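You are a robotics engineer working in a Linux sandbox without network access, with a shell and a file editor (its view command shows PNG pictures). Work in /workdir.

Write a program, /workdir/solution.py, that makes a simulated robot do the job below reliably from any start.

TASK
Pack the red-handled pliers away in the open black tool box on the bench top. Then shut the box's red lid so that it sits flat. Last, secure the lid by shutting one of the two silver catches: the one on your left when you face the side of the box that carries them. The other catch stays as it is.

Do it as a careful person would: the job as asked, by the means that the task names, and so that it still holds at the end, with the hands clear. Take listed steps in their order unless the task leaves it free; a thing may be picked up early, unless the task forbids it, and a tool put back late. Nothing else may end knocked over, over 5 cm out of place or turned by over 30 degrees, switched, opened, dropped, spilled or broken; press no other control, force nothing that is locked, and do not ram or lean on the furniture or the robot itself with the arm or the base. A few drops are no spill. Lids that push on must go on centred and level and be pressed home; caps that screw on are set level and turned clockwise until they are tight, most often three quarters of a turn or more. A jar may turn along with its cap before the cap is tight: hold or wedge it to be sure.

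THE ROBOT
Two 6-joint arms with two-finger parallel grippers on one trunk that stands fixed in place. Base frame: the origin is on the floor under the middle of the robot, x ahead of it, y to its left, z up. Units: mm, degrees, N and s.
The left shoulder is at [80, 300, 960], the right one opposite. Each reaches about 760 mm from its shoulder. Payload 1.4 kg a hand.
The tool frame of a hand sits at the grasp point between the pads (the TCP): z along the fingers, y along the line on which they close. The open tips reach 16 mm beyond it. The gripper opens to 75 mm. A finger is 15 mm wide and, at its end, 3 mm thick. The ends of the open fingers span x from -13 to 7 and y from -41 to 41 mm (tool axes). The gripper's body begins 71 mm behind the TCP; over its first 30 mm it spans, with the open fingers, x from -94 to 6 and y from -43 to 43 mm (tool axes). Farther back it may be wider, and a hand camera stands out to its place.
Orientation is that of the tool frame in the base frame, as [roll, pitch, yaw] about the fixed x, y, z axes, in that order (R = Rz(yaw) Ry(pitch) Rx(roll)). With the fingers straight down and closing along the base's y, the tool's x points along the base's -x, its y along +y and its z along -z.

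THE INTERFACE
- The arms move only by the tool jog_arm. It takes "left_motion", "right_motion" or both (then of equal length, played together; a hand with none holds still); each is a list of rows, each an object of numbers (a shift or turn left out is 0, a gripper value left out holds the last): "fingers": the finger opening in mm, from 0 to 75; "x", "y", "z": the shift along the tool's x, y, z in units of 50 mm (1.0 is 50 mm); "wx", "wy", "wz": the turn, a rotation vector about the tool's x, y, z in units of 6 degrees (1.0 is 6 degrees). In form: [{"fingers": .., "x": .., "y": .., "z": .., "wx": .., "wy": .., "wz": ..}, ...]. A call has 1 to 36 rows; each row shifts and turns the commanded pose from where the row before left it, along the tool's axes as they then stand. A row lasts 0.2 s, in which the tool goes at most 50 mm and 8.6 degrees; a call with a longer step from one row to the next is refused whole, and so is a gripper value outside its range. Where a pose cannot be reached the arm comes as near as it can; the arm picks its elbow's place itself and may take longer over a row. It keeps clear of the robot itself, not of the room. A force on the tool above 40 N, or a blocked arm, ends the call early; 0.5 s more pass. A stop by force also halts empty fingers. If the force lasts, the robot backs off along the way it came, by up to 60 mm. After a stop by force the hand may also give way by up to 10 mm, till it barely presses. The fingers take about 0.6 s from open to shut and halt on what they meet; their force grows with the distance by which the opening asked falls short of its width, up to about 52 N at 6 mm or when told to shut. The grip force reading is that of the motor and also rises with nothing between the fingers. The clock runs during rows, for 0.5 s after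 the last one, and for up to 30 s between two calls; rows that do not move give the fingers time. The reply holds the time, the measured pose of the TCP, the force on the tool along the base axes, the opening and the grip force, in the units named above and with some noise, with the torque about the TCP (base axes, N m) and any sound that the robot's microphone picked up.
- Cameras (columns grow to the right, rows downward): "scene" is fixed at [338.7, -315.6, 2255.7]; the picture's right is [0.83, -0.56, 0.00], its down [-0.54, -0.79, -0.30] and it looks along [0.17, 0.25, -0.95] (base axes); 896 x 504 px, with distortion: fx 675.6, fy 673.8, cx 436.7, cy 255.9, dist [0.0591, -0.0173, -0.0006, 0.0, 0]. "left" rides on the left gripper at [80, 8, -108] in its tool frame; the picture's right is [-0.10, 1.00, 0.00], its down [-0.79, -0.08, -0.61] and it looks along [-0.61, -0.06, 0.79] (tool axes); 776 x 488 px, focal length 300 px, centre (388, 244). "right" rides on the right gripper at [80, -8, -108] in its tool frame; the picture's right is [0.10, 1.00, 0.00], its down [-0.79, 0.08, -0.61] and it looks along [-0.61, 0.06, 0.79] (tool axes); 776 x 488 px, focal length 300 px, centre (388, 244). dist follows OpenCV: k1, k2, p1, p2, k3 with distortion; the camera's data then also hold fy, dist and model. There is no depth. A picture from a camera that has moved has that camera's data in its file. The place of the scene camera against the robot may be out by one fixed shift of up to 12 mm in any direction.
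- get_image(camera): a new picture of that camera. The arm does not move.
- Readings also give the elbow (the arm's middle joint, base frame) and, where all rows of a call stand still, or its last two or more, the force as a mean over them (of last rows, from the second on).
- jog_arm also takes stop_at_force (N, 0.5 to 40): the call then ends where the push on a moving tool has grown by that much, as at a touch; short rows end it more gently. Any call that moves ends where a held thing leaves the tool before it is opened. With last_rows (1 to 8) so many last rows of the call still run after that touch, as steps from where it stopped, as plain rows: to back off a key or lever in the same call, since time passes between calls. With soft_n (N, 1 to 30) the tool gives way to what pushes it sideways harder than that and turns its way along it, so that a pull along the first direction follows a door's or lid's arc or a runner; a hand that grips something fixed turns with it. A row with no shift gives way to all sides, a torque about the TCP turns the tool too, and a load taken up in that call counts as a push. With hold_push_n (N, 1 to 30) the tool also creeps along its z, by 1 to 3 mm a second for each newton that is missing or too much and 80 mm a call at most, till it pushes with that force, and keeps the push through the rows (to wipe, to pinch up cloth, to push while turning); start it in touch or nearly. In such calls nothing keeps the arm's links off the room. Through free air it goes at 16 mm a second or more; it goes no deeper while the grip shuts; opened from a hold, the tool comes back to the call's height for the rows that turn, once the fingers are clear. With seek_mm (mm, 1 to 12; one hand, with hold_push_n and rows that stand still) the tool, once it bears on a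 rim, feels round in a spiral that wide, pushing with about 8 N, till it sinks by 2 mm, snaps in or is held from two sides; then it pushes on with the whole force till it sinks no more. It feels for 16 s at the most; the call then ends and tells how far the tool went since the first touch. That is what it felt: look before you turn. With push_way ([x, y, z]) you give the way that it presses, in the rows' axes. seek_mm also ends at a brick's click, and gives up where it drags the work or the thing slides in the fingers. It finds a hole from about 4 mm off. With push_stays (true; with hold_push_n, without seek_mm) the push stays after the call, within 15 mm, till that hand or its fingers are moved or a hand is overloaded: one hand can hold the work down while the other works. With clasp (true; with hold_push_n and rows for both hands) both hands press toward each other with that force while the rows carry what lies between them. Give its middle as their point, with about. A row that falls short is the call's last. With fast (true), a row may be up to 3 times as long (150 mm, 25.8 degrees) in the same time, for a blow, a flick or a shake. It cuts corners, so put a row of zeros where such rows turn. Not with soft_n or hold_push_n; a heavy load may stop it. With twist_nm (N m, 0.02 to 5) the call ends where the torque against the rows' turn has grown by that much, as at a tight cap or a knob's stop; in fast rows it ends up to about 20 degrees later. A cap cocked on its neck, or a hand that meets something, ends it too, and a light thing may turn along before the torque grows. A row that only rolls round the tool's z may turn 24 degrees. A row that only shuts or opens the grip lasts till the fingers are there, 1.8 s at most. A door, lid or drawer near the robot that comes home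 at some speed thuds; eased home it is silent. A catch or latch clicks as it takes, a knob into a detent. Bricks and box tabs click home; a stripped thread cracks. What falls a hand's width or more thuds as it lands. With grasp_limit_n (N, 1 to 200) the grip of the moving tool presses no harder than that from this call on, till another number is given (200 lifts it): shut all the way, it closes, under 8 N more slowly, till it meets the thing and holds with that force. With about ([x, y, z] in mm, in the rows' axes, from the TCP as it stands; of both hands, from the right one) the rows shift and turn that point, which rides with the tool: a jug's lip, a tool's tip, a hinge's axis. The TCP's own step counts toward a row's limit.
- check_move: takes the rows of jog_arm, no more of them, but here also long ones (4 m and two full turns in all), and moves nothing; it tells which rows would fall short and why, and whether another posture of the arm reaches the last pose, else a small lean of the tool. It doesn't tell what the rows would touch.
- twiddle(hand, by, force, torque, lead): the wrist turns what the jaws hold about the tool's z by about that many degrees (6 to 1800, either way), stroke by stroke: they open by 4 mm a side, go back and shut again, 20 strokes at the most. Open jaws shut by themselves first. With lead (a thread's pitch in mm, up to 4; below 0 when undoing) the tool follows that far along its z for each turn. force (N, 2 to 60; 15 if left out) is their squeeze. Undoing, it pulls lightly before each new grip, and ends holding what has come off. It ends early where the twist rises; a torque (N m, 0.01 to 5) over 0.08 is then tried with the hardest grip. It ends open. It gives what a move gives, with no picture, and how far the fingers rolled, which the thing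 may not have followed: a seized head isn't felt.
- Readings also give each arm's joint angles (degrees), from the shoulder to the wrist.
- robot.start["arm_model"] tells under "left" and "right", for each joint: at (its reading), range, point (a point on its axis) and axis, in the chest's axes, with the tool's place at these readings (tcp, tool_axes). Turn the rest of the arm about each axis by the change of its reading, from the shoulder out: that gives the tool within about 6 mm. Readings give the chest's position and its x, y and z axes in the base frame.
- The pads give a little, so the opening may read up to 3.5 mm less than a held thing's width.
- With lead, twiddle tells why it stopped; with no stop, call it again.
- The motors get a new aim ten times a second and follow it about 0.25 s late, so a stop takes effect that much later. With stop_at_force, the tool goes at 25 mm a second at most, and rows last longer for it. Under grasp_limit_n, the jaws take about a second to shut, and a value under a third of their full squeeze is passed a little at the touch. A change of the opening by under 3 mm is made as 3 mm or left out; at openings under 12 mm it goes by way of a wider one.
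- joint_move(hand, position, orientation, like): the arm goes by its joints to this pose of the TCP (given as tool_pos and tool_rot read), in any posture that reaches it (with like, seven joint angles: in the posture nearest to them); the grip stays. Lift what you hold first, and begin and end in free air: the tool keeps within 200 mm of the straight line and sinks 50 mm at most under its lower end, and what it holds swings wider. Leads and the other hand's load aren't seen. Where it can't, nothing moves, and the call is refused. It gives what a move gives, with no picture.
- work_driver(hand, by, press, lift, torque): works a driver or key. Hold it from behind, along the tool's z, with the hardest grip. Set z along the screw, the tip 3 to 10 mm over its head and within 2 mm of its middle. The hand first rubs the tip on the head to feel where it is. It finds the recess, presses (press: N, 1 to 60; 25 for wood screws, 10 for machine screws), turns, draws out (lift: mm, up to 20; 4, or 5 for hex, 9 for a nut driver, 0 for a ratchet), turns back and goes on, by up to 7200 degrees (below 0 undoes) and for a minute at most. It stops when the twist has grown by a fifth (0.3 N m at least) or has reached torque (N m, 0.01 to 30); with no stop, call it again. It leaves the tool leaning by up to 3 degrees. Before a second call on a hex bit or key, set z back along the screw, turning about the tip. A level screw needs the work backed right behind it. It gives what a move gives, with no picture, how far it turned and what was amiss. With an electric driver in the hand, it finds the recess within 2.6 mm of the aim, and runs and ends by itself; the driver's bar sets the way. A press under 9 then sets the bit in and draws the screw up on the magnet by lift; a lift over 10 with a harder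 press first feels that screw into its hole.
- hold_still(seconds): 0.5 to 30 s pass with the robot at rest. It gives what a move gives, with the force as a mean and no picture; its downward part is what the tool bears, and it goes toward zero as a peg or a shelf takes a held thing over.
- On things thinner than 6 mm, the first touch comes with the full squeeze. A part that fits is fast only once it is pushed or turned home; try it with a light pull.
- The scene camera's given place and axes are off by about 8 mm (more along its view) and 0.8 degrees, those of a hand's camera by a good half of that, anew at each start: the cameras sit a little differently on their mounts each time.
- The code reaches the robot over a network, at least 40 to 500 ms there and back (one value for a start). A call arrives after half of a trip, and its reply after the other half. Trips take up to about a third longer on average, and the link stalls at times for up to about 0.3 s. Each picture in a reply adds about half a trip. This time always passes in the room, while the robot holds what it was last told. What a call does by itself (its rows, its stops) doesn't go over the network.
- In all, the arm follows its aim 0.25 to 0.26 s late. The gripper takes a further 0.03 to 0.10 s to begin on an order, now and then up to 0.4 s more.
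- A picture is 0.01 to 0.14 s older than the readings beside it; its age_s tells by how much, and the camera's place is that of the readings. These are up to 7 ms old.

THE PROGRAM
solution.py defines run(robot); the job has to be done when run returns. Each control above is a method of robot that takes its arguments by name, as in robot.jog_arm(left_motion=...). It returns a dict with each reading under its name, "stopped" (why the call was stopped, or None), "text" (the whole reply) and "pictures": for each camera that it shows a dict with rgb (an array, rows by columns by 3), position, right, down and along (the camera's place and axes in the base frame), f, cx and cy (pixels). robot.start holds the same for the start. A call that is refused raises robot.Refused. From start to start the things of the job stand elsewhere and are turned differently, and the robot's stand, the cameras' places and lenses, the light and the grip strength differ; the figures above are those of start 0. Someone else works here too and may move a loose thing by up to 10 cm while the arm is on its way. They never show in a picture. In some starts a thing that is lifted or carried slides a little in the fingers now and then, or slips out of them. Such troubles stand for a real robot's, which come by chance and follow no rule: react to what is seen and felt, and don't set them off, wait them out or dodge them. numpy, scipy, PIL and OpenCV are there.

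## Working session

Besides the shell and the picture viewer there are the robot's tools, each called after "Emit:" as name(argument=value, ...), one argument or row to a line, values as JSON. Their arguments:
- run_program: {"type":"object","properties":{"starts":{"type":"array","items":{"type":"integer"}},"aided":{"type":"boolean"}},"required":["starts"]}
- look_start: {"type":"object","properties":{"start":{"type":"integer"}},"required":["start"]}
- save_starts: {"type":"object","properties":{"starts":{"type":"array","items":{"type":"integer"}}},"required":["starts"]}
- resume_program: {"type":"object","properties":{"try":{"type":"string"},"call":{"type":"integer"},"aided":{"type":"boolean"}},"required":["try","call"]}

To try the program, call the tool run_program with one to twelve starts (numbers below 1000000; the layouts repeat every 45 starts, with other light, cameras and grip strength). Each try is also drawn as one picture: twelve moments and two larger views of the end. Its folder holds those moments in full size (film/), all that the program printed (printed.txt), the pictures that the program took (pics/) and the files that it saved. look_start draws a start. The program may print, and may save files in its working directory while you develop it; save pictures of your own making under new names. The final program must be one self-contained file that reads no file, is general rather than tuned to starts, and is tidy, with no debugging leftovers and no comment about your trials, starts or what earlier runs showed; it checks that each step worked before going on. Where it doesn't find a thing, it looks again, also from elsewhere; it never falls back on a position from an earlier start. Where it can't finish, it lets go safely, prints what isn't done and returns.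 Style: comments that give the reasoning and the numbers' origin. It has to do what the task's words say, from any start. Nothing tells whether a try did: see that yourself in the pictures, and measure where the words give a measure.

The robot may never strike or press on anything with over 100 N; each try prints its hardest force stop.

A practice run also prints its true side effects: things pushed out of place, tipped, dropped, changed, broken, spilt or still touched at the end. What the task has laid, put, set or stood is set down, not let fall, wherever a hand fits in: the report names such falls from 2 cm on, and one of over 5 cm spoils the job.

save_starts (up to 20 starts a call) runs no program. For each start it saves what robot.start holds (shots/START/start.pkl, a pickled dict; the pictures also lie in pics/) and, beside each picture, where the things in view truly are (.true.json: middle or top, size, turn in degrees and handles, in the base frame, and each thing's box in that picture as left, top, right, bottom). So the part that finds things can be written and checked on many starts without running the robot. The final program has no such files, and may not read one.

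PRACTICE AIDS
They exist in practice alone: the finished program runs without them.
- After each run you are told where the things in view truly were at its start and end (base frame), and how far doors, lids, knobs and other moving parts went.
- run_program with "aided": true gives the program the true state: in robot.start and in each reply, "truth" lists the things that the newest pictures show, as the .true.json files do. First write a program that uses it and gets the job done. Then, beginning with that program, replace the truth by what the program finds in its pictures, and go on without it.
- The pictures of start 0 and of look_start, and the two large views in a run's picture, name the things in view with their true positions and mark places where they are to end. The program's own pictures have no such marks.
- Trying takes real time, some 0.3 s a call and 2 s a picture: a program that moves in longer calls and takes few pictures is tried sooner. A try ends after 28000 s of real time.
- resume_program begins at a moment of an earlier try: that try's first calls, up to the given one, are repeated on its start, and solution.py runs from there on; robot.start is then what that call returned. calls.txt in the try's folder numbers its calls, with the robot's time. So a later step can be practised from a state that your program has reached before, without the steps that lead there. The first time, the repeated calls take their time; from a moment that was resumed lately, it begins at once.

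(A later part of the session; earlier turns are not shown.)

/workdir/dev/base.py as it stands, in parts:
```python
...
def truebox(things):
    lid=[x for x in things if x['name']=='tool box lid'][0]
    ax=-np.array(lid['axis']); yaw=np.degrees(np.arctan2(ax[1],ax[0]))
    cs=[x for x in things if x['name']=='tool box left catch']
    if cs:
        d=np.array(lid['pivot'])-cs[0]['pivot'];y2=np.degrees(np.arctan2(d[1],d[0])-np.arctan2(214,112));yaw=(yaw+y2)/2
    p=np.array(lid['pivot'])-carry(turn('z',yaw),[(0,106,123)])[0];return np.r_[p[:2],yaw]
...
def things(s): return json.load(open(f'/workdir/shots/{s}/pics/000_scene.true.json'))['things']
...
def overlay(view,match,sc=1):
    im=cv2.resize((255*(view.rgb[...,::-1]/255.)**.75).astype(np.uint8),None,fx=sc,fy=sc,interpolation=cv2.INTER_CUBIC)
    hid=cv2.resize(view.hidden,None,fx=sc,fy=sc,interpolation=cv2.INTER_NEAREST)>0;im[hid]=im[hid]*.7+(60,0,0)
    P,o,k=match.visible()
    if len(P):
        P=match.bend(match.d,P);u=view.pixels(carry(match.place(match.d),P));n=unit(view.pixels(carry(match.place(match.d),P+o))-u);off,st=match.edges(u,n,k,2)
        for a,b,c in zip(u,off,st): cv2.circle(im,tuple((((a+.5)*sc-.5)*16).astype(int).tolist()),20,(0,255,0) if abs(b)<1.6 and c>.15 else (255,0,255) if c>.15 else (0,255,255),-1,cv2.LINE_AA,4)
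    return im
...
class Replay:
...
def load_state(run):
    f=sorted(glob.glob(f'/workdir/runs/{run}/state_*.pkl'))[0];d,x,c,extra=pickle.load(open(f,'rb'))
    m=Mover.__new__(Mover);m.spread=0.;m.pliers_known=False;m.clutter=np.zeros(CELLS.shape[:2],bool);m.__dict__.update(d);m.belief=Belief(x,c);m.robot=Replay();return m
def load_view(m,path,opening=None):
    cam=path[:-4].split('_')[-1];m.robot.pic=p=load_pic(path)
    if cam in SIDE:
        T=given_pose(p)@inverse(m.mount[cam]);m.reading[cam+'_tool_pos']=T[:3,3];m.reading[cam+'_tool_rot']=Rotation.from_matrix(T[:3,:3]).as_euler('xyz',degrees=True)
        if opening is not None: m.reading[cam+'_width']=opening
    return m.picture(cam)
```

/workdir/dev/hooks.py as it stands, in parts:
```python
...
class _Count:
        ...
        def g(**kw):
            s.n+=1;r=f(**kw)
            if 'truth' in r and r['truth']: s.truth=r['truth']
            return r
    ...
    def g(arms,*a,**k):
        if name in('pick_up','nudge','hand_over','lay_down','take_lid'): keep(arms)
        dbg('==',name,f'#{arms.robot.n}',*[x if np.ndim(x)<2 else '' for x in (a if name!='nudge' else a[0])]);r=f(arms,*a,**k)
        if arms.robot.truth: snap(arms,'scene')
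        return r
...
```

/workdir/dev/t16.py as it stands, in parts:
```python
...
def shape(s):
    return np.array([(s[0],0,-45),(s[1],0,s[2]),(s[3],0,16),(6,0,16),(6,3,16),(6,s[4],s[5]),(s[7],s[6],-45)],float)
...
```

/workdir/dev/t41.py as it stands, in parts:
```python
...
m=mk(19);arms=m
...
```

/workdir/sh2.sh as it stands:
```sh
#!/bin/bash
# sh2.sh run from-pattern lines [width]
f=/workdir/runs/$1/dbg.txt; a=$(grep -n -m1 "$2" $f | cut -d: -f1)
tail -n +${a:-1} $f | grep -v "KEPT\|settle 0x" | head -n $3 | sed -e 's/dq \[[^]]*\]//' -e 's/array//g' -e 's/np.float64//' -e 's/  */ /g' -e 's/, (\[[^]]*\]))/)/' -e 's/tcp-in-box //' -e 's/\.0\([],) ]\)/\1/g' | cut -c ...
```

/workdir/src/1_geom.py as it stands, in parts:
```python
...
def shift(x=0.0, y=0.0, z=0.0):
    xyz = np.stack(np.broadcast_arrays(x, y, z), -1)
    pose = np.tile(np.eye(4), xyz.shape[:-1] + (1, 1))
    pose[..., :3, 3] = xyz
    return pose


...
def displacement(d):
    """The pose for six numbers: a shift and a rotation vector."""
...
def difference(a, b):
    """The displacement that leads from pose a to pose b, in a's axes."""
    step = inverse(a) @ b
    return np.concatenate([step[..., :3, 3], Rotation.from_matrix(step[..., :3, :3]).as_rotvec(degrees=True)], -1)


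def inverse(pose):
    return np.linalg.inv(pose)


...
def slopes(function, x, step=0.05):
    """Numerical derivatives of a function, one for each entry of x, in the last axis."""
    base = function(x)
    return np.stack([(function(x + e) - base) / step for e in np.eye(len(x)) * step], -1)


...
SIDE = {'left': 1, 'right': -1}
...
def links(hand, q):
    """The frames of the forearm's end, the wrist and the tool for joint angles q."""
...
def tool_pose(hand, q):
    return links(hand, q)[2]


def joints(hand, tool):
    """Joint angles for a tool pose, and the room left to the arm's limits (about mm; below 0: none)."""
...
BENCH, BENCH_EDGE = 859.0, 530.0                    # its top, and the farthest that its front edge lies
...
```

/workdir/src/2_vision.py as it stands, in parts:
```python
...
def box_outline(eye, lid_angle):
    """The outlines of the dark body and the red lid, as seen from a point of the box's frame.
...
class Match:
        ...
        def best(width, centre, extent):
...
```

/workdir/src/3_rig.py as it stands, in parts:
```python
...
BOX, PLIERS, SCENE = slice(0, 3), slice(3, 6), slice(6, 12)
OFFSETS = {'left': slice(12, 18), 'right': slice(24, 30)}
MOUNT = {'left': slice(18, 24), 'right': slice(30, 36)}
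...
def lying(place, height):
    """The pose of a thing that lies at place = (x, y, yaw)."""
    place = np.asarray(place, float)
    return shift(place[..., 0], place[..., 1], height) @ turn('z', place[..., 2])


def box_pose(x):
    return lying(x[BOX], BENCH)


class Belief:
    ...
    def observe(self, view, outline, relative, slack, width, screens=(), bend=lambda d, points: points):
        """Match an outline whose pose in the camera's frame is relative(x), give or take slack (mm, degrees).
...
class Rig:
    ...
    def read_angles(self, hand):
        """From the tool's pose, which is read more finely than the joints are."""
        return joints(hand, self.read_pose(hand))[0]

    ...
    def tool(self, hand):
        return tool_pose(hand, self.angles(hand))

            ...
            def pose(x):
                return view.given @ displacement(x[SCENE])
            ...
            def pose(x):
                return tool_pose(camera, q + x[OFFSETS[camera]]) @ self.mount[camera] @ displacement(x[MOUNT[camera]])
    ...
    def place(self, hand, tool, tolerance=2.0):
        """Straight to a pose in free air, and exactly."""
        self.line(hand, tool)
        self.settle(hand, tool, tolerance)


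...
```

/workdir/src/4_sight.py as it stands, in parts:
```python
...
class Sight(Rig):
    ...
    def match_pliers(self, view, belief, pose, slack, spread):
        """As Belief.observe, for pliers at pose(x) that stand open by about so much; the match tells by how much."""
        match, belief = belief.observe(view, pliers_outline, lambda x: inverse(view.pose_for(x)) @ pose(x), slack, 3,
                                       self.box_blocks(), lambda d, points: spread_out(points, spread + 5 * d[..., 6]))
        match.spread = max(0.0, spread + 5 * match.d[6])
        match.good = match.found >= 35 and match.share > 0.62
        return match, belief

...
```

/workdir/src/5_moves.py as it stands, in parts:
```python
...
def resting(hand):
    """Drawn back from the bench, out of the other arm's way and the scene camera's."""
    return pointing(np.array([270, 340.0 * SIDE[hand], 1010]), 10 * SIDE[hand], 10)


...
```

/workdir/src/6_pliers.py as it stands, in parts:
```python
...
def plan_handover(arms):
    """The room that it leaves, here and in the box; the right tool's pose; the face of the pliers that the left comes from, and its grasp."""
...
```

View /tmp/m.png

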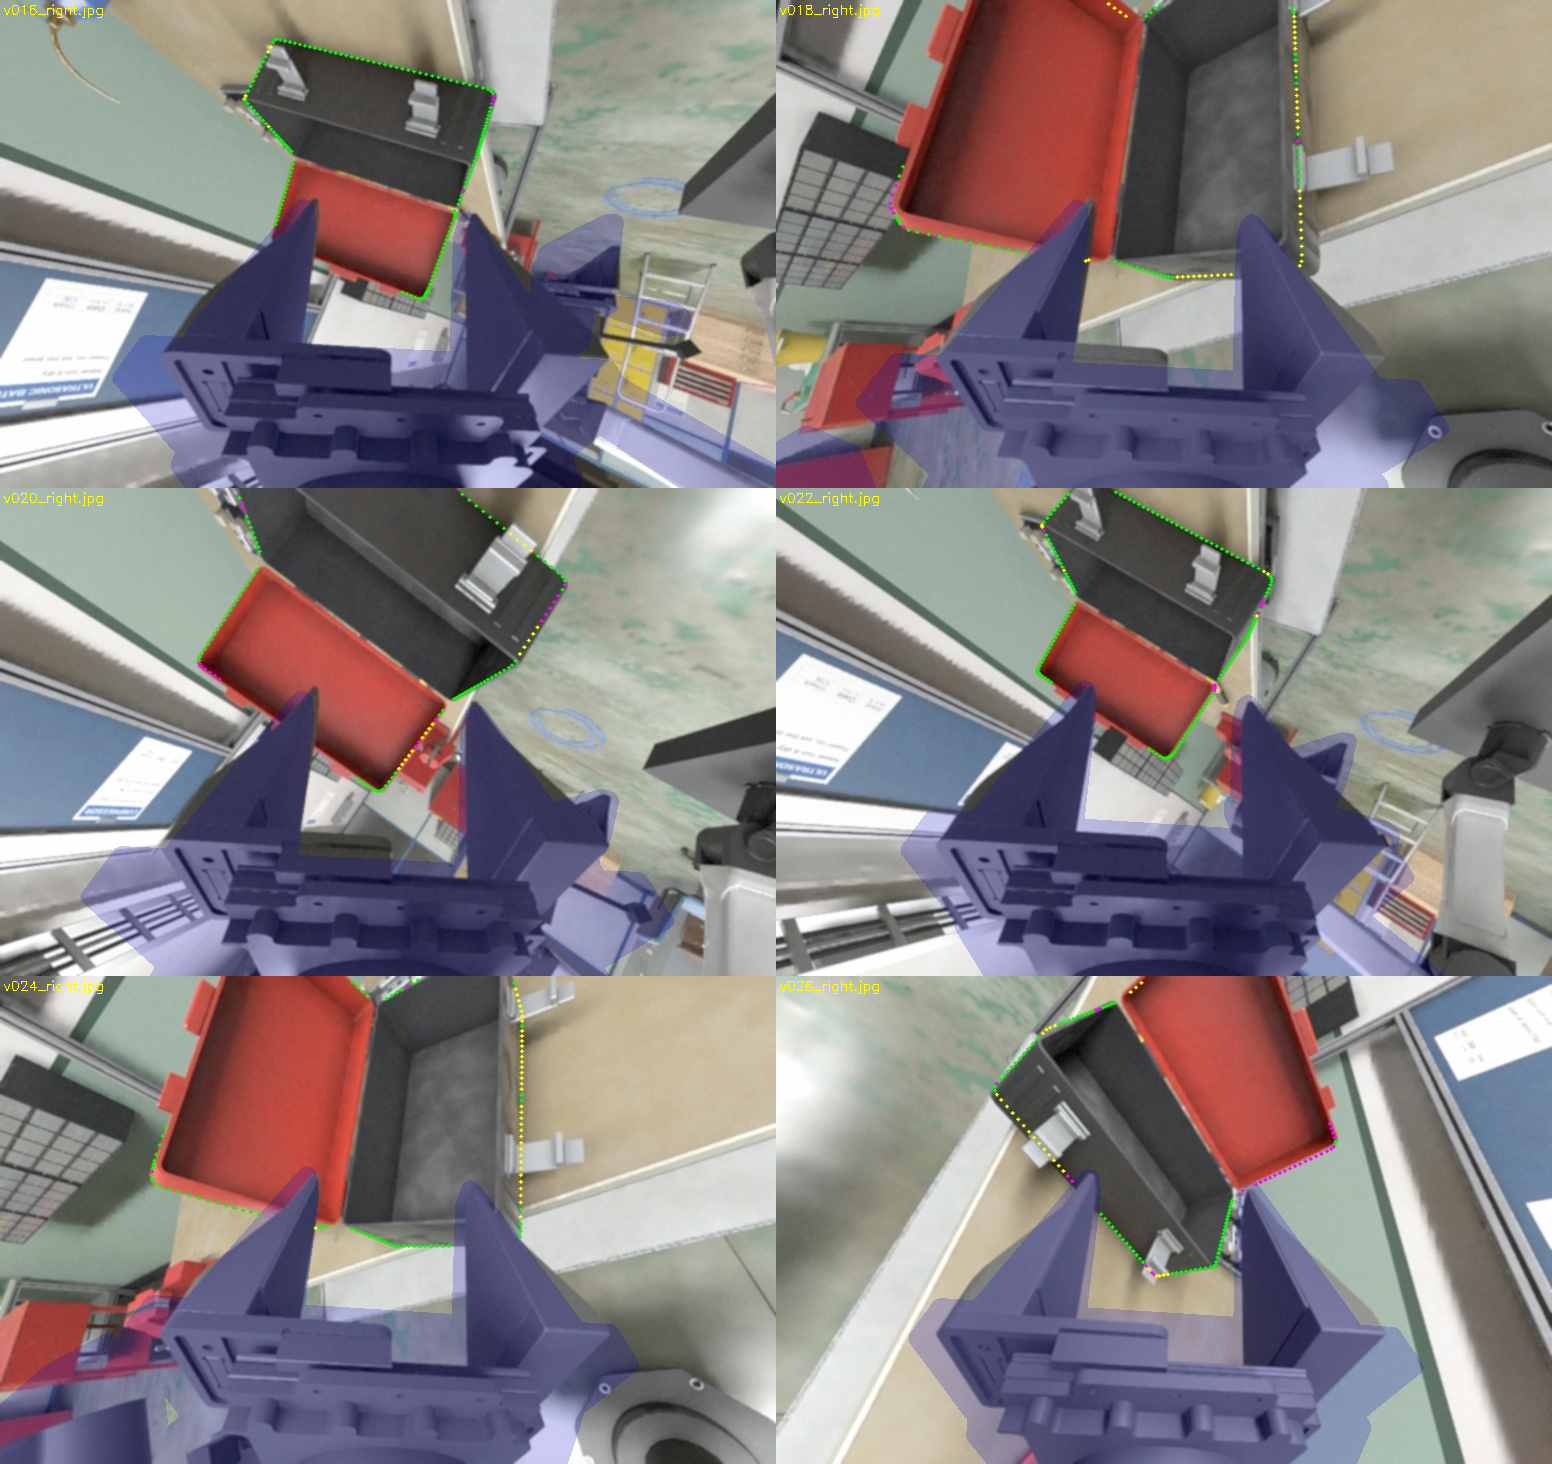

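```bash
cd /workdir && tail -n 50 dev/t44.py dev/t45.py | cut -c1-220; ls runs/037_start17/pics | head -100 | tr '\n' ' '
```

```text
==> dev/t44.py <==
exec(open('/workdir/dev/base.py').read())
from scipy.optimize import least_squares
D=pickle.load(open('/tmp/f1.pkl','rb'))+pickle.load(open('/tmp/f2.pkl','rb'));D=[o for o in D if o['found']/o['seen']>.68]
runs=sorted({o['run'] for o in D})
def grav(h,q):
    # unit gravity torque pattern: 1 kg at the hand, 1 kg at the forearm
    def z(q):
        f,w,t=links(h,q);return 0.8*(t@shift(-40,0,-110))[2,3]+0.6*w[2,3]+0.8*(f@shift(-120))[2,3]
    return -slopes(z,q,0.05)*180/np.pi/1000*9.81
for o in D:
    o['g']=grav(o['h'],o['q']);C=np.linalg.inv(o['info']+1e-6*np.eye(6))
    o['C']=C
def fit(flex,slack,show=False):
    tot=[];X=[];R=[]
    for run in runs:
        O=[o for o in D if o['run']==run];tb=truebox(things(O[0]['n']))
        def pred(o,x):
            i=0 if o['h']=='left' else 12
            return inverse(tool_pose(o['h'],o['q']+x[i:i+6]+flex*o['g'])@o['mount']@displacement(x[i+6:i+12]))@lying(tb+x[24:27],BENCH)
        W=[]
        for o in O:
            # slack about the camera
            A=slopes(lambda d:difference(o['rel'],inverse(displacement(d))@o['rel']),np.zeros(6),.01)
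            W.append(np.linalg.inv(np.linalg.cholesky(o['C']+A@np.diag(np.repeat(slack,3)**2)@A.T)))
        sp=np.r_[OFFSET_SPREAD,MOUNT_SPREAD,OFFSET_SPREAD,MOUNT_SPREAD,.5,.5,.2]
        x0=np.r_[np.zeros(6),O[0]['x'][MOUNT['left']],np.zeros(6),O[0]['x'][MOUNT['right']],0,0,0];sp[6:12]=sp[18:24]=(1,1,1,.3,.3,.3)
        def res(x): return np.concatenate([w@difference(o['rel'],pred(o,x)) for o,w in zip(O,W)]+[(x-x0)/sp])
        s=least_squares(res,x0,loss='soft_l1',max_nfev=8);tot.append(s.cost);X.append(s.x)
        if show:
            for o in O:
                e=difference(inverse(o['rel']),inverse(pred(o,s.x)));R.append(e)
                if run=='033_start3': print(o['h'],o['k'],e,o['q'])
    if show: print('offsets mean',np.mean([np.r_[x[:6]] for x in X]+[x[12:18] for x in X],0).round(2),'sd',np.std([x[:6] for x in X]+[x[12:18] for x in X],0).round(2),'resid median',np.median(np.abs(R),0).round(2),'90%',
    return round(sum(tot))
np.set_printoptions(precision=2)
print(len(D),fit(np.zeros(6),(1,.25),True))
for j,vals in ((1,(-.15,.15,.3)),(2,(-.2,.2,.4)),(3,(-.6,.6,1.2)),(4,(-.8,.8)),(5,(-2,2))):
    for v in vals:
        f=np.zeros(6);f[j]=v;print(j,v,fit(f,(1,.25)),flush=True)

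==> dev/t45.py <==
exec(open('/workdir/dev/t44.py').read().split('def fit(')[0])
def seq(drift,slack,base=None):
    E=[];P_=[]
    for run in runs:
        O=[o for o in D if o['run']==run];tb=truebox(things(O[0]['n']))
        def pred(o,x):
            i=0 if o['h']=='left' else 12;j=27 if o['h']=='left' else 33;S=shift(60,300*SIDE[o['h']],960)
            return inverse(S@displacement(x[j:j+6])@inverse(S)@tool_pose(o['h'],o['q']+x[i:i+6])@o['mount']@displacement(x[i+6:i+12]))@lying(tb+x[24:27],BENCH)
        b=np.repeat(base or (1e-3,1e-3),3)
        sp=np.r_[OFFSET_SPREAD,1,1,1,.3,.3,.3,OFFSET_SPREAD,1,1,1,.3,.3,.3,18,18,.7,b,b]
        x=np.r_[np.zeros(6),O[0]['x'][MOUNT['left']],np.zeros(6),O[0]['x'][MOUNT['right']],np.zeros(15)];P=np.diag(sp**2);cnt={'left':0,'right':0};last={}
        for o in O:
            i=0 if o['h']=='left' else 12
            if o['h'] in last: P[i:i+6,i:i+6]+=np.diag(OFFSET_SPREAD**2*(200+6*length(o['q']-last[o['h']]))/drift)
            last[o['h']]=o['q'];e0=pred(o,x);H=slopes(lambda y:difference(e0,pred(o,y)),x)
            R=o['C']+np.diag(np.repeat(slack,3)**2);K=P@H.T@np.linalg.inv(H@P@H.T+R)
            def tcp(rel): return (inverse(rel)@inverse(o['mount']))[:3,3]
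            before=length(tcp(e0)-tcp(o['rel']));x=x+K@difference(e0,o['rel']);P=P-K@H@P;after=length(tcp(pred(o,x))-tcp(o['rel']))
            if cnt[o['h']]>=3 and o['found']>60: E.append(before);P_.append(after)
            cnt[o['h']]+=1
    print(drift,slack,base,'before',np.percentile(E,(50,90,100)),'after',np.percentile(P_,(50,90,100)),len(E),flush=True)
for d in (60000,20000,7000):
    for s in ((1,.2),(.5,.1)): seq(d,s)
for b in ((3,.001),(.001,.6),(3,.6)): seq(60000,(1,.2),b);seq(20000,(1,.2),b)
000_left.json 000_left.png 000_right.json 000_right.png 000_scene.json 000_scene.png 001_scene.json 001_scene.png 005_scene.json 005_scene.png 010_left.json 010_left.png 013_left.json 013_left.png 016_left.json 016_left.png 022_right.json 022_right.png 024_right.json 024_right.png 028_right.json 028_right.png 030_right.json 030_right.png 033_right.json 033_right.png 036_right.json 036_right.png 039_scene.json 039_scene.png 042_right.json 042_right.png 054_scene.json 054_scene.png 057_right.json 057_right.png 070_scene.json 070_scene.png 072_right.json 072_right.png 076_right.json 076_right.png 088_scene.json 088_scene.png 091_right.json 091_right.png 095_right.json 095_right.png 107_scene.json 107_scene.png 113_left.json 113_left.png 114_scene.json 114_scene.png 122_left.json 122_left.png 123_scene.json 123_scene.png 132_left.json 132_left.png 133_scene.json 133_scene.png 143_scene.json 143_scene.png 147_left.json 147_left.png 148_scene.json 148_scene.png 157_left.json 157_left.png 158_scene.json 158_scene.png 165_left.json 165_left.png 166_scene.json 166_scene.png 177_scene.json 177_scene.png 181_left.json 181_left.png 182_scene.json 182_scene.png 189_left.json 189_left.png 190_scene.json 190_scene.png 199_left.json 199_left.png 200_scene.json 200_scene.png 210_scene.json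 210_scene.png 214_left.json 214_left.png 215_scene.json 215_scene.png 222_left.json 222_left.png 223_scene.json 223_scene.png 
```

```bash
cd /workdir && cat dev/t43.py | cut -c1-240; cat runs/037_start17/pics/022_right.json | head -40 | tr -d ' \n' | cut -c1-600
```

```text
# free camera fits for all hand pictures with the box open and unmoved
exec(open('/workdir/dev/base.py').read())
import re
out=[]
for run in sys.argv[2:]:
    n=int(run.split('start')[1]);fs=sorted(glob.glob(f'/workdir/runs/{run}/state_*.pkl'),key=lambda f:int(re.findall(r'(\d+)\.pkl',f)[0]))
    d,x,c,_=pickle.load(open(fs[-1],'rb'));last=int(re.findall(r'(\d+)\.pkl',fs[-1])[0])
    log=open(f'/workdir/runs/{run}/dbg.txt').read()
    looks=[(int(a),b,int(f)) for a,b,f in re.findall(r' #(\d+) look (left|right) True \((\d+),',log) if int(a)<=last and int(f)>=45]
    m=Mover.__new__(Mover);m.__dict__.update(d);m.belief=Belief(x,c);m.robot=Replay();m.lid=105.
    for h in SIDE:
        T=resting(h);m.reading[h+'_tool_pos']=T[:3,3];m.reading[h+'_tool_rot']=Rotation.from_matrix(T[:3,:3]).as_euler('xyz',degrees=True)
    for k,h,f in looks:
        ev=[int(a) for a in re.findall(r' #(\d+) (?:look left|see_load|fit_lid)' if h=='left' else r' #(\d+) look right',log)]
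        p=sorted(glob.glob(f'/workdir/runs/{run}/pics/*_{h}.png'))[1:][ev.index(k):]
        if not p: print('no pic',run,k);continue
        for o in SIDE:
            T=resting(o);m.reading[o+'_tool_pos']=T[:3,3];m.reading[o+'_tool_rot']=Rotation.from_matrix(T[:3,:3]).as_euler('xyz',degrees=True)
        v=load_view(m,p[0],75.);q=m.read_angles(h)
        best=None
        for sl in ((2,.4),(5,1.2)):
            ma,_=m.belief.observe(v,lambda eye:box_outline(eye,105.),lambda x:inverse(v.pose_for(x))@box_pose(x),sl,5)
            if best is None or ma.found>best.found: best=ma
        rel=best.place(best.d);J=slopes(lambda dd:difference(rel,best.place(dd)),best.d,0.01)[:,:6];Ji=np.linalg.inv(J);info=Ji.T@best.information[:6,:6]@Ji
        out.append(dict(run=run,n=n,k=k,h=h,q=q,rel=rel,info=info,found=int(best.found),seen=best.seen,mount=m.mount[h],x=x,was=f))
    print(run,[(o['h'][0],o['was'],o['found'],o['seen']) for o in out if o['run']==run],flush=True)
pickle.dump(out,open(sys.argv[1],'wb'))
{"position":[337.5,-257.5,1201.1],"right":[-0.8221,0.4019,-0.4033],"down":[-0.3336,0.2342,0.9132],"along":[0.4614,0.8852,-0.0584],"f":300.3,"cx":388.0,"cy":244.0,"age_s":0.026}
```

```bash
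cd /workdir && cat > dev/t47.py <<'E'
# free camera fits of the calibration views: effective joint offsets per view
exec(open('/workdir/dev/base.py').read())
from scipy.optimize import least_squares
run=sys.argv[1];n=int(run.split('start')[1]);m=load_state(run);m.lid=105.;tb=truebox(things(n));print(tb,m.belief.x[BOX],m.belief.x[12:18],m.belief.x[24:30])
for h in SIDE:
  for p in sorted(glob.glob(f'/workdir/runs/{run}/pics/*_{h}.png'))[1:int(sys.argv[2])+1]:
    for o in SIDE:
        T=resting(o);m.reading[o+'_tool_pos']=T[:3,3];m.reading[o+'_tool_rot']=Rotation.from_matrix(T[:3,:3]).as_euler('xyz',degrees=True)
    v=load_view(m,p,75.);q=m.read_angles(h);best=None
    for sl in ((2,.4),(5,1.2),(9,2)):
        ma,_=m.belief.observe(v,lambda eye:box_outline(eye,105.),lambda x:inverse(v.pose_for(x))@box_pose(x),sl,5)
        if best is None or ma.found>best.found: best=ma
    if best.found<40: print(h,p[-14:],'weak',best.found);continue
    cam=lying(tb,BENCH)@inverse(best.place(best.d));tool=cam@inverse(m.mount[h]@displacement(m.belief.x[MOUNT[h]]))
    qt=joints(h,tool)[0];T0=tool_pose(h,q)
    print(h,p[-14:-10],best.found,best.seen,'q',q.round(),'dq',qt-q,'tcp err',tool[:3,3]-T0[:3,3],'rot',Rotation.from_matrix(tool[:3,:3]@T0[:3,:3].T).as_rotvec(degrees=True))
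E
python3 dev/t47.py 037_start17 6
```

```text
[694.2 159.9 -17.4] [704.7 162.2 -17.9] [ 0.6 -0.1 -0.2 -2.8  2.6 -0.1] [0.2 1.9 1.1 1.1 1.3 1.8]
left s/01 103 107 q [ 22.  11.  62.  69. 112. -22.] dq [ 2.2 -2.2  2.3 -2.8  3.8  1. ] tcp err [-3.5 -4.8 10.2] rot [ 0.9 -3.7  0.9]
left s/01 122 147 q [-22.  17.  60.  77.  46.  71.] dq [ 0.3 -3.3  4.  -3.7  2.5 -0.8] tcp err [-4.2  1.1 -1.1] rot [ 3.6 -2.3  0.4]
left s/01 196 225 q [-32.  19.  63.  77.  36. -99.] dq [-0.3 -3.   3.7 -2.9  2.2 -0.8] tcp err [-5.5  4.9  1.5] rot [ 3.5 -1.3  0.6]
left s/113_left.png weak 0
left s/122_left.png weak 0
left s/132_left.png weak 0
right /022 155 160 q [ 22.  -3.  71.  62.  72. -39.] dq [-1.2  0.7  2.3  2.   0.6 -0.3] tcp err [ -0.7 -10.8 -24.7] rot [-2.4  4.3 -1.4]
right /024 58 96 q [ 65.  36.  57.  31. 136. -99.] dq [-1.5  0.1  6.6 -4.4  0.7 -2.9] tcp err [ 12.6  -9.2 -31.9] rot [-4.8  0.1 -0.9]
right /028 88 112 q [ 27.  24.  45.  58.  70. -56.] dq [ 0.1  4.1 -4.3  6.   1.9 -0.2] tcp err [  1.7  -4.6 -24.8] rot [-3.8  4.4 -1.2]
right /030 139 156 q [ 29. -14.  73.  64.  81. -45.] dq [-1.1  1.   2.2  2.1  0.7 -0.9] tcp err [  3.3  -8.1 -25.3] rot [-3.5  3.9 -1.2]
right /033 68 104 q [  67.   40.   37.   52.  137. -100.] dq [-1.7 -0.9  6.9 -2.8  0.4 -3.2] tcp err [ 14.1  -7.5 -25.7] rot [-5.9  0.4 -0.6]
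right /036 99 127 q [ 2. 31. 58. 47. 23. 81.] dq [ 0.1  3.2 -2.9  4.5  1.5  0.6] tcp err [  9.1   0.3 -17.5] rot [-1.1  5.3 -1.1]
```

```bash
cd /workdir && ls runs/037_start17/*.pkl; cat > dev/t48.py <<'E'
exec(open('/workdir/dev/base.py').read())
run='037_start17';d,x,c,_=pickle.load(open(f'/workdir/runs/{run}/state_82.pkl','rb'))
m=load_state(run);m.__dict__.update(d);m.belief=Belief(x,c);m.robot=Replay()
print('load',difference(np.eye(4),m.load['right']))
room,giver,face,taking=plan_handover(m);print(room,face,giver[:3,3])
P=giver@m.load['right'];print('planned pliers',P[:3,3],'axis',P[:3,0].round(2).tolist(),'yaw',np.degrees(np.arctan2(P[1,0],P[0,0])),'tilt',np.degrees(np.arccos(P[2,2])))
T=tool_pose('right',joints('right',shift(1.7,-1,-10.3)@giver)[0]-x[OFFSETS['right']]);m.reading['right_tool_pos']=T[:3,3];m.reading['right_tool_rot']=Rotation.from_matrix(T[:3,:3]).as_euler('xyz',degrees=True)
v=load_view(m,f'/workdir/runs/{run}/pics/113_left.png',75.);q=m.read_angles('right');load=m.load['right'];ims=[]
for sl in ((4,5),(8,8),(12,10),(16,14)):
    t=time.time();ma,b=m.match_pliers(v,m.belief,lambda x:tool_pose('right',q+x[OFFSETS['right']])@load,sl,0.)
    Q=v.pose@ma.place(ma.d);print(sl,ma.found,ma.seen,Q[:3,3],'yaw',np.degrees(np.arctan2(Q[1,0],Q[0,0])).round(),'tilt',np.degrees(np.arccos(Q[2,2])).round(),'in pliers frame',difference(m.tool('right')@load,Q),round(time.time()-t,1));ims.append(overlay(v,ma)[40:300,280:540])
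cv2.imwrite('/tmp/m.png',cv2.resize(np.hstack(ims),None,fx=1.5,fy=1.5))
E
python3 dev/t48.py; ./sh2.sh 037_start20 "== pick_up" 70 170 | grep -v "grip\|look right" | head -60
```

```text
runs/037_start17/state_114.pkl
runs/037_start17/state_146.pkl
runs/037_start17/state_178.pkl
runs/037_start17/state_208.pkl
runs/037_start17/state_30.pkl
runs/037_start17/state_41.pkl
runs/037_start17/state_53.pkl
runs/037_start17/state_69.pkl
runs/037_start17/state_82.pkl
load [ -35.6    0.    40.4   -0.  -137.    -0. ]
23.037498086336747 0 [ 657.8 -185.7  960.4]
planned pliers [ 650.3 -133.6  971.8] axis [-0.22, 0.94, 0.26] yaw 103.12203074832256 tilt 62.42686985139324
(4, 5) 50 92 [ 671.2 -127.4  973.4] yaw 113.0 tilt 66.0 in pliers frame [  5.7 -19.2 -12.6  -1.6  -7.6   5.3] 0.1
(8, 8) 59 92 [ 675.5 -124.4  971.3] yaw 110.0 tilt 64.0 in pliers frame [  7.  -19.4 -18.1  -0.4  -5.5   4.9] 0.1
(12, 10) 68 92 [ 676.8 -125.1  970.8] yaw 110.0 tilt 62.0 in pliers frame [  5.9 -19.7 -19.2   2.   -5.4   4.7] 0.1
(16, 14) 70 92 [ 678.2 -126.5  970.1] yaw 110.0 tilt 61.0 in pliers frame [  4.1 -20.  -20.3   3.3  -5.5   4.7] 0.1
== pick_up #30 [-46. 0. 38. 4.]
 #32 t=86 r to [ 584.8 -325.7 911.4] err [-2.1 -1. -0.6] F [1.1, -1, 0.7] w 75 
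 #33 pliers True (59, 83) tries 25 [ 688.7 -308.4 72. ] 26 [([718, -313, 868], 88)]
 #34 truth pliers@[718, -313, 868]/88.0/1 x lid=105 catch=90 ol box@[691, -36, 921]/18.0/0
 #35 t=97 r to [ 611.4 -337.9 1012.2] err [-1.3 -1. 3.3] F [-14.1, 2.9, -5] w 75 
 #36 pliers True (86, 92) tries 1 [ 689.2 -309.2 74.5] 26 [([718, -313, 868], 88)]
== nudge #36 [ -1. -66. 65.] [ 0. 48. -45.]
 #38 t=106 r to [ 721. -389.7 908.1] err [ 0.1 -1. 0.3] F [7.6, -1.2, 0.8] w 0 
 #39 t=108 r to [ 732.8 -391.1 871.4] err [ 3.6 -0.6 7.1] F [3.6, -0.5, 0.9] w 0 
 #40 t=110 r to [ 736.3 -391.7 878.5] err [-0.1 -0.3 -1.1] F [3.4, -0.4, 4.4] w 0 ('push', [0, 0, -2])
 #41 t=114 r to [ 634.8 -367. 877.4] err [ 7.3 -10.5 7.8] F [6, -1.3, 2.3] w 0 ('push', [0, 0, -2])
 #42 t=116 r to [ 642. -377.6 885.1] err [ 0.4 -1.4 1.4] F [1.6, -0.3, -0.5] w 0 
 #43 t=118 r to [ 630.3 -377. 922.6] err [-0.4 -0.9 -3.7] F [7.6, -0.4, -0.2] w 0 
 #44 truth pliers@[695, -310, 868]/53.0/1 x lid=105 catch=90 ol box@[691, -36, 921]/18.0/0
 #45 t=124 r to [ 586.1 -337.4 993.3] err [-0.4 -0.4 -0. ] F [-5.6, 3.1, -1.5] w 0 
 #46 pliers True (72, 83) tries 1 [ 676.8 -306.5 53.9] 2 [([695, -310, 868], 53)]
== nudge #46 [ -1. -66. 20.] [ 0. 40. 0.]
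 #48 t=132 r to [ 657.5 -384.9 910.7] err [-2.2 0.3 2.3] F [-2.6, 0, 2.1] w 0 
 #49 settle 1x err [ 0.6 -0.2 -2.6]
 #50 t=135 r to [ 667.7 -385.9 872.4] err [ 2. -0.9 7. ] F [-5, -0.6, 2.9] w 0 
 #51 t=137 r to [ 669.7 -386.9 879.4] err [-0.2 -0.1 -0.6] F [-2.5, 0.9, 3.9] w 0 ('push', [0, 0, -2])
 #52 t=139 r to [ 641.5 -372.8 878.4] err [10.1 -8.4 1.3] F [7.4, -3.2, 2.2] w 0 ('push', [0, 0, -2])
 #53 t=141 r to [ 651.5 -381.2 879.7] err [ 0.5 -0.9 0.6] F [-6.5, 0.8, -0.9] w 0 
 #54 t=143 r to [ 641.3 -380.6 918.1] err [ 0.7 0.2 -8.4] F [0.5, 0.2, -2.9] w 0 
 #55 truth pliers@[694, -310, 868]/50.0/1 x lid=105 catch=90 ol box@[691, -36, 921]/18.0/0
 #56 t=149 r to [ 592.3 -340.8 994. ] err [-1.1 -2.9 1.6] F [-0.9, 0.4, 0.6] w 0 
 #57 pliers True (77, 87) tries 1 [ 674. -303.2 50. ] 0 [([694, -310, 868], 50)]
== pick_up #57 [-46. 0. 38. -4.]
 #59 t=157 r to [ 632.6 -350.7 911.4] err [ 2.9 -2. 1.3] F [1.8, 0.2, 0.1] w 75 
 #60 pliers True (74, 92) tries 1 [ 679. -303.4 50.9] 1 [([694, -310, 868], 50)]
 #61 t=159 r to [ 637.2 -351.2 911. ] err [-5.3 -1. -9.2] F [-2, 0.4, -0.5] w 75 
 #65 settle 4x err [ 2.1 -1.8 -4.8]
 #66 ['right'] STOP/TEXT stopped in row 7 (right hand): the force on the tool passed its limit at 40 N (the readings are from after the stop); the commanded pose is now t
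 #66 t=168 r to [ 645.2 -344.3 872.8] err [ 7. -7.7 28.9] F [-2.3, -0.1, -0.6] w 75 
 #67 t=170 r to [ 652.2 -352. 901.8] err [ -8.3 0.4 -20.6] F [9, -3.1, 2.4] w 75 ('push', [0, 0, -2])
 #69 t=174 r to [ 637.2 -351.2 911. ] err [-3.7 -0.7 4.4] F [-9.3, 1.9, -3.3] w 53.8 
 #70 truth pliers@[682, -309, 899]/53.0/1 x lid=105 catch=90 ol box@[691, -36, 921]/18.0/0
 plan_lay right 22.1
== lay_down #70 right 
 plan_lay right 22.1
 #71 fix_aim right True
 #72 t=182 r to [ 659. 3.6 1084.8] err [-0.6 0.5 -7.1] F [-8.3, -5, -5.5] w 53.8 
 #74 t=183 r to [ 659. 3.7 1084.8] err [ -0.4 -0.3 -10.3] F [-2.4, -1.3, -4.4] w 53.8 
 #75 settle 1x err [ 0.2 -0.2 1.6]
 #76 t=190 r to [660.2 -33.3 904.6] err [-1.2 -0.9 7.1] F [-10.1, -4.4, -3.8] w 53.8 
 #77 t=192 r to [656.3 -40.2 880.3] err [ 0. 0.5 10.2] F [-10, -3, -3.3] w 53.8 
 #78 t=194 r to [656.3 -39.7 890.4] err [-1.4 -0.4 -4.9] F [9, 3.6, 3.5] w 53.6 ('push', [0, 0, -2])
 #81 t=202 r to [ 659. 3.7 1084.8] err [ 1.1 -0.6 -2.4] F [4.8, 1.9, 0.6] w 71.5 
 #82 truth pliers@[718, -7, 872]/42.0/1 x lid=105 catch=90 ol box@[691, -36, 921]/18.0/0
 #83 t=208 r to [ 551.9 -132.8 1098.4] err [-2.1 -0.3 -3.4] F [-9.4, 0.6, -5.9] w 71.5 
 #84 pliers True (58, 92) tries 16 [698.8 1.8 42.8] 0 [([718, -7, 872], 42)]
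 #85 t=214 r to [ 270. -340. 1010.] err [ 1.7 -0. 0.4] F [3.6, 0, 2.3] w 71.5 
 #86 fix_aim left True
 #87 t=222 l to [ 343.6 -77.7 1098.5] err [-0.3 -0.6 1.9] F [0.4, 11.5, -4.3] w 75 
 #88 look left True (84, 103) tries 1 box [674.6 -32.3 18.4] moved [ 3.7 -0.3 -0.3] [-0.6 0.2 0.8 3.6 -0.8 -2.5]
 #89 fit_lid True 105 [(29, 135), (32, 145), (34, 141), (84, 103)] [674.4 -32.2 18.4]
```

```bash
cd /workdir && (python3 dev/t43.py /tmp/f3.pkl $(cd runs; ls -d 036_*) > /tmp/f3.log 2>&1 &) ; python3 dev/t43.py /tmp/f4.pkl $(cd runs; ls -d 037_*) > /tmp/f4.log 2>&1; sleep 5; tail -3 /tmp/f3.log /tmp/f4.log | cut -c1-250; ls -la /tmp/f?.pkl
```

```text
-rw-r--r-- 1 agent agent 47657 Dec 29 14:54 /tmp/f1.pkl
-rw-r--r-- 1 agent agent 42708 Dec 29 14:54 /tmp/f2.pkl
-rw-r--r-- 1 agent agent 68960 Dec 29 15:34 /tmp/f3.pkl
-rw-r--r-- 1 agent agent 76435 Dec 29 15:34 /tmp/f4.pkltail: option used in invalid context -- 3
```

```bash
cd /workdir && cat > dev/t49.py <<'E'
# which error terms do the views support? linear-Gaussian marginal likelihood
exec(open('/workdir/dev/base.py').read())
from scipy.optimize import least_squares,minimize
from scipy.linalg import cho_factor,cho_solve
D=sum([pickle.load(open(f'/tmp/f{i}.pkl','rb')) for i in (1,2,3,4)],[]);D=[o for o in D if o['found']/o['seen']>.7]
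seen={};
for o in D: seen[o['n']]=max(seen.get(o['n'],''),o['run'])
D=[o for o in D if o['run']==seen[o['n']]]
runs=sorted({o['run'] for o in D})
def grav(h,q):
    def z(q):
        f,w,t=links(h,q);return 0.8*(t@shift(-40,0,-110))[2,3]+0.1*(t@shift(70,0,-110))[2,3]+0.6*w[2,3]+0.8*(f@shift(-120))[2,3]
    return -slopes(z,q,0.05)*180/np.pi/1000*9.81
G=[]
for run in runs:
    O=[o for o in D if o['run']==run];tb=truebox(things(O[0]['n']))
    # per view parameters: joints 6, mount 6, base 6, box 4, focal 1
    def pred(o,p):
        S=shift(60,300*SIDE[o['h']],960)
        r=inverse(S@displacement(p[12:18])@inverse(S)@tool_pose(o['h'],o['q']+p[:6])@o['mount']@displacement(p[6:12]))@lying(tb+p[18:21],BENCH+p[21])
        c=(r@shift(-30,30,120))[2,3];return shift(z=c*p[22]/100)@r
    R=[];
    for h in SIDE:
        P=[o for o in O if o['h']==h]
        if not P: continue
        m0=P[0]['x'][MOUNT[h]];off=P[0]['x'][OFFSETS[h]]
        for o in P:
            p=np.r_[off,m0,np.zeros(11)];e0=pred(o,p);J=slopes(lambda y:difference(e0,pred(o,y)),p)
            y=difference(e0,o['rel'])+J[:,:6]@off
            R.append(dict(h=h,y=y,J=J,C=np.linalg.inv(o['info']+1e-5*np.eye(6)),g=grav(h,o['q']),q=o['q'],k=o['k']))
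    G.append((run,R))
pickle.dump(G,open('/tmp/G.pkl','wb'));print(len(G),len(D));print(np.percentile([r['g'] for _,R in G for r in R],(5,50,95),axis=0))
E
python3 dev/t49.py
cat > dev/t50.py <<'E'
import pickle,numpy as np,sys
from scipy.optimize import minimize
from scipy.linalg import block_diag
np.set_printoptions(precision=2,suppress=True,linewidth=200)
G=pickle.load(open('/tmp/G.pkl','rb'))
def comps(R):
    K={};n=len(R);same=np.kron(np.array([[a['h']==b['h'] for b in R] for a in R]),np.ones((6,6)));own=np.kron(np.eye(n),np.ones((6,6)));M={}
    def col(f): return np.concatenate([f(r) for r in R])
    def add(name,cols,mask): K[name]=sum(np.outer(c,c) for c in cols)*mask
    for j in range(6):
        c=col(lambda r:r['J'][:,j]);add(f'off{j}',[c],same);add(f'white{j}',[c],own);M[f'off{j}']=c
        c=col(lambda r:r['J'][:,j]*r['g'][j]);add(f'flex{j}',[c],same);M[f'flex{j}']=c
        c=col(lambda r:r['J'][:,j]*np.tanh(r['g'][j]/(.05 if j>2 else .5)));add(f'sign{j}',[c],same);M[f'sign{j}']=c
        c=col(lambda r:r['J'][:,j]*(r['q'][j]-(0,20,70,50,90,0)[j])/57);add(f'gain{j}',[c],same)
    cs=[col(lambda r:r['J'][:,j]) for j in range(23)]
    add('mountp',cs[6:9],same);add('mountr',cs[9:12],same);add('basep',cs[12:15],same);add('baser',cs[15:18],same);add('worldp',cs[18:20],1);add('worldz',cs[21:22],1);add('worldr',cs[20:21],1);add('focal',cs[22:],same)
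    add('camp',cs[6:9],own);add('camr',cs[9:12],own);K['fit']=block_diag(*[r['C'] for r in R]);M['z']=cs[21];M['focal']=cs[22];M['x']=cs[18]
    return K,M,col(lambda r:r['y'])
X=[comps(R) for _,R in G]
def fit(names,means,show=True):
    KK=[np.array([K[k] for k in names]) for K,_,_ in X];MM=[np.array([M[k] for k in means]).T for _,M,_ in X]
    def f(l,full=False):
        v=np.exp(2*l);Ci=[np.linalg.inv(np.tensordot(v,K,1)+1e-4*np.eye(K.shape[1])) for K in KK]
        b=np.linalg.solve(sum(M.T@c@M for M,c in zip(MM,Ci))+1e-2*np.eye(len(means)),sum(M.T@c@x[2] for M,c,x in zip(MM,Ci,X)))
        t=0;g=0;chi=[]
        for K,M,c,x in zip(KK,MM,Ci,X):
            r=x[2]-M@b;a=c@r;t+=.5*r@a-.5*np.linalg.slogdet(c)[1];g=g+v*np.tensordot(K,c-np.outer(a,a),2);chi.append(r@a/len(r))
        return (b,chi) if full else (t,g)
    s=minimize(f,np.zeros(len(names))-.5,jac=True,method='L-BFGS-B',bounds=[(-4,3)]*len(names));b,chi=f(s.x,True)
    print(round(s.fun,1),' '.join(f'{k}={v:.2f}' for k,v in zip(names,np.exp(s.x)) if v>.03),'| mean',' '.join(f'{k}={v:.2f}' for k,v in zip(means,b)),flush=True);return chi
r6=lambda n,js=range(6):[f'{n}{j}' for j in js]
base=r6('off')+['mountp','mountr','camp','camr','fit']
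if __name__=='__main__':
    chi=fit(base,['z']);print({g[0][9:]:round(c,1) for g,c in zip(G,chi)})
    for extra,means in ((r6('white'),[]),(r6('flex',range(1,6)),r6('flex',range(1,6))),(r6('sign',range(3,6)),r6('sign',range(3,6))),(r6('gain'),[]),(['basep','baser'],[]),(['worldp','worldz','worldr'],['x']),(['focal'],['focal'])):
        fit(base+extra,['z']+means)
    chi=fit(base+r6('white')+r6('flex',range(1,6))+r6('sign',range(3,6))+r6('gain')+['basep','baser','worldp','worldz','worldr','focal'],['z','focal','x']+r6('flex',range(1,6))+r6('sign',range(3,6))+r6('off'));print({g[0][9:]:round(c,1) for g,c in zip(G,chi)})
E
OMP_NUM_THREADS=1 timeout 500 python3 dev/t50.py
```

```text
30 282
[[ 0.   4.3  4.6  0.4 -0.4 -0.1]
 [-0.   6.8  5.   0.9  0.1  0.1]
 [-0.  10.3  5.7  1.3  0.4  0.1]]
1505.2 off0=0.55 off1=1.39 off2=1.79 off3=2.53 off4=1.66 off5=2.03 mountp=3.01 camp=3.06 camr=0.25 | mean z=1.34
{'0': np.float64(0.9), '3': np.float64(1.9), '4': np.float64(0.5), '11': np.float64(0.7), '19': np.float64(0.4), '2': np.float64(0.9), '24': np.float64(0.8), '6': np.float64(1.5), '9': np.float64(1.0), '1': np.float64(0.8), '10': np.float64(0.9), '12': np.float64(0.8), '13': np.float64(0.5), '14': np.float64(1.6), '15': np.float64(0.8), '16': np.float64(1.3), '5': np.float64(1.4), '7': np.float64(1.1), '8': np.float64(0.9), '17': np.float64(1.0), '18': np.float64(1.2), '20': np.float64(1.4), '21': np.float64(1.6), '22': np.float64(1.2), '23': np.float64(0.9), '25': np.float64(0.4), '26': np.float64(0.7), '27': np.float64(0.8), '28': np.float64(0.8), '29': np.float64(0.4)}
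1504.5 off0=0.55 off1=1.40 off2=1.81 off3=2.54 off4=1.66 off5=2.03 mountp=3.01 camp=3.03 camr=0.24 white1=0.09 white5=0.05 | mean z=1.29
1455.2 off0=0.54 off1=1.51 off2=1.77 off3=2.49 off4=1.66 off5=2.02 mountp=2.96 camp=3.07 camr=0.22 flex2=0.07 flex4=0.33 flex5=0.76 | mean z=0.75 flex1=0.06 flex2=0.06 flex3=0.25 flex4=-0.26 flex5=-0.01
1497.6 off0=0.55 off1=1.39 off2=1.77 off3=0.15 off4=1.66 off5=2.03 mountp=3.01 camp=3.06 camr=0.25 sign3=2.48 sign4=0.05 sign5=0.04 | mean z=1.56 sign3=0.49 sign4=-0.06 sign5=0.02
1479.9 off0=0.55 off1=1.45 off2=1.82 off3=2.52 off4=1.66 off5=2.02 mountp=2.74 camp=3.00 camr=0.22 gain0=0.28 gain1=0.25 gain2=0.32 gain3=0.39 gain4=0.24 gain5=0.06 | mean z=1.12
1133.8 off0=0.45 off1=0.37 off3=2.21 off4=1.60 off5=2.04 mountp=0.66 mountr=0.03 camp=1.89 camr=0.23 basep=5.31 baser=0.25 | mean z=0.76
1195.3 off0=1.04 off1=0.40 off2=0.13 off3=2.16 off4=1.67 off5=2.02 mountp=0.98 camp=1.94 camr=0.25 worldp=8.33 worldz=1.32 worldr=0.93 | mean z=0.26 x=1.78
1503.7 off0=0.55 off1=1.39 off2=1.78 off3=2.52 off4=1.66 off5=2.03 mountp=2.95 camp=3.05 camr=0.25 focal=0.19 | mean z=1.27 focal=0.18
1067.5 off0=0.43 off1=0.29 off3=0.38 off4=1.54 off5=1.97 mountp=0.61 mountr=0.06 camp=1.88 camr=0.19 white5=0.12 flex4=0.31 sign3=2.13 gain0=0.04 gain5=0.03 basep=4.38 baser=0.25 worldp=3.57 worldr=0.08 focal=0.14 | mean z=-0.20 focal=-0.04 x=1.32 flex1=0.05 flex2=0.07 flex3=0.25 flex4=-0.18 flex5=-1.28 sign3=-3.97 sign4=0.02 sign5=0.13 off0=0.10 off1=-0.31 off2=-0.11 off3=3.95 off4=0.46 off5=-0.51
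{'0': np.float64(0.8), '3': np.float64(2.1), '4': np.float64(0.6), '11': np.float64(0.6), '19': np.float64(0.5), '2': np.float64(0.7), '24': np.float64(0.9), '6': np.float64(1.7), '9': np.float64(1.1), '1': np.float64(0.9), '10': np.float64(1.0), '12': np.float64(0.7), '13': np.float64(0.7), '14': np.float64(0.8), '15': np.float64(0.7), '16': np.float64(1.9), '5': np.float64(1.8), '7': np.float64(0.6), '8': np.float64(1.0), '17': np.float64(1.2), '18': np.float64(1.4), '20': np.float64(1.3), '21': np.float64(1.0), '22': np.float64(1.0), '23': np.float64(1.1), '25': np.float64(0.4), '26': np.float64(1.0), '27': np.float64(0.7), '28': np.float64(0.5), '29': np.float64(0.5)}
```

```bash
cd /workdir && cat > dev/t51.py <<'E'
exec(open('/workdir/dev/t50.py').read().split("X=[comps")[0])
_c=comps
def comps(R):
    K,M,y=_c(R);n=len(R);same=np.kron(np.array([[a['h']==b['h'] for b in R] for a in R]),np.ones((6,6)));own=np.kron(np.eye(n),np.ones((6,6)))
    cs=[np.concatenate([r['J'][:,j] for r in R]) for j in range(23)];sg=np.repeat([1 if r['h']=='left' else -1 for r in R],6)
    for j,a in enumerate(('bx','by','bz','brx','bry','brz')):
        o=np.outer(cs[12+j],cs[12+j]);K[a]=o*same;K['w'+a]=o;M[a]=cs[12+j];M['m'+a]=cs[12+j]*sg
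    for j,a in enumerate(('cx','cy','cz','crx','cry','crz')):
        o=np.outer(cs[6+j],cs[6+j]);K[a]=o*own;K['m'+a]=o*same;M[a]=cs[6+j]
    return K,M,y
exec("X=[comps"+open('/workdir/dev/t50.py').read().split("X=[comps")[1].split('if __name__')[0])
B=['bx','by','bz','brx','bry','brz'];C=['cx','cy','cz','crx','cry','crz']
b0=r6('off')+['mountp','mountr','camp','camr','fit']
fit(b0+B[:3],['z'])
fit(b0+B,['z'])
fit(b0+['w'+b for b in B],['z'])
fit(b0+B+['w'+b for b in B],['z'])
fit(b0+B+['w'+b for b in B],['z']+r6('flex',range(1,4)))
fit(b0+B+['w'+b for b in B],['z']+r6('flex',range(1,6))+r6('off'))
fit(r6('off')+B+['w'+b for b in B]+C+['m'+c for c in C]+r6('white')+r6('flex',range(1,6))+['fit'],['z']+r6('flex',range(1,4))+C)
E
OMP_NUM_THREADS=1 timeout 550 python3 dev/t51.py
```

```text
1096.3 off0=0.52 off1=0.30 off2=0.23 off3=2.22 off4=1.63 off5=2.06 mountp=0.83 camp=1.89 camr=0.24 bx=8.54 by=3.37 bz=1.60 | mean z=0.42
1079.7 off0=0.38 off1=0.35 off2=0.11 off3=2.22 off4=1.61 off5=2.04 mountp=0.68 mountr=0.04 camp=1.90 camr=0.23 bx=8.16 by=3.37 bz=1.76 brx=0.06 bry=0.31 brz=0.35 | mean z=0.80
1317.1 off0=0.52 off1=1.10 off2=1.44 off3=2.31 off4=1.62 off5=2.03 mountp=2.25 mountr=0.04 camp=2.32 camr=0.23 wbx=5.88 wby=2.90 wbz=1.28 wbrx=0.09 wbry=0.31 wbrz=0.08 | mean z=0.26
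1076.0 off0=0.42 off1=0.35 off2=0.07 off3=2.22 off4=1.61 off5=2.03 mountp=0.67 mountr=0.04 camp=1.90 camr=0.23 bx=7.86 by=2.73 bz=1.70 bry=0.22 brz=0.27 wbx=2.27 wby=1.81 wbrx=0.13 wbry=0.21 wbrz=0.13 | mean z=0.88
1024.4 off0=0.39 off1=0.26 off2=0.31 off3=2.13 off4=1.60 off5=2.02 mountp=0.65 mountr=0.06 camp=1.90 camr=0.21 bx=7.94 by=2.78 bz=1.49 bry=0.22 brz=0.34 wbx=2.22 wby=1.79 wbz=0.03 wbrx=0.11 wbry=0.31 wbrz=0.05 | mean z=0.17 flex1=0.04 flex2=0.02 flex3=0.28
1012.9 off0=0.39 off1=0.23 off2=0.32 off3=2.13 off4=1.54 off5=1.97 mountp=0.62 mountr=0.06 camp=1.91 camr=0.20 bx=7.99 by=2.77 bz=1.54 bry=0.23 brz=0.30 wbx=1.88 wby=1.76 wbrx=0.12 wbry=0.31 wbrz=0.12 | mean z=0.57 flex1=0.05 flex2=0.10 flex3=0.21 flex4=0.04 flex5=0.33 off0=0.11 off1=-0.20 off2=-0.36 off3=0.18 off4=0.42 off5=-0.45
991.4 off0=0.44 off1=0.26 off2=0.35 off3=2.10 off4=1.61 off5=2.02 bx=8.04 by=2.68 bz=1.58 bry=0.20 brz=0.29 wbx=1.76 wby=1.59 wbrx=0.13 wbry=0.34 cx=2.27 cy=1.65 cz=1.62 crx=0.15 cry=0.26 crz=0.18 mcx=0.73 mcy=0.24 mcrx=0.06 mcrz=0.12 flex4=0.46 | mean z=0.27 flex1=0.04 flex2=0.03 flex3=0.29 cx=0.79 cy=0.13 cz=-0.20 crx=-0.01 cry=-0.13 crz=0.13
```

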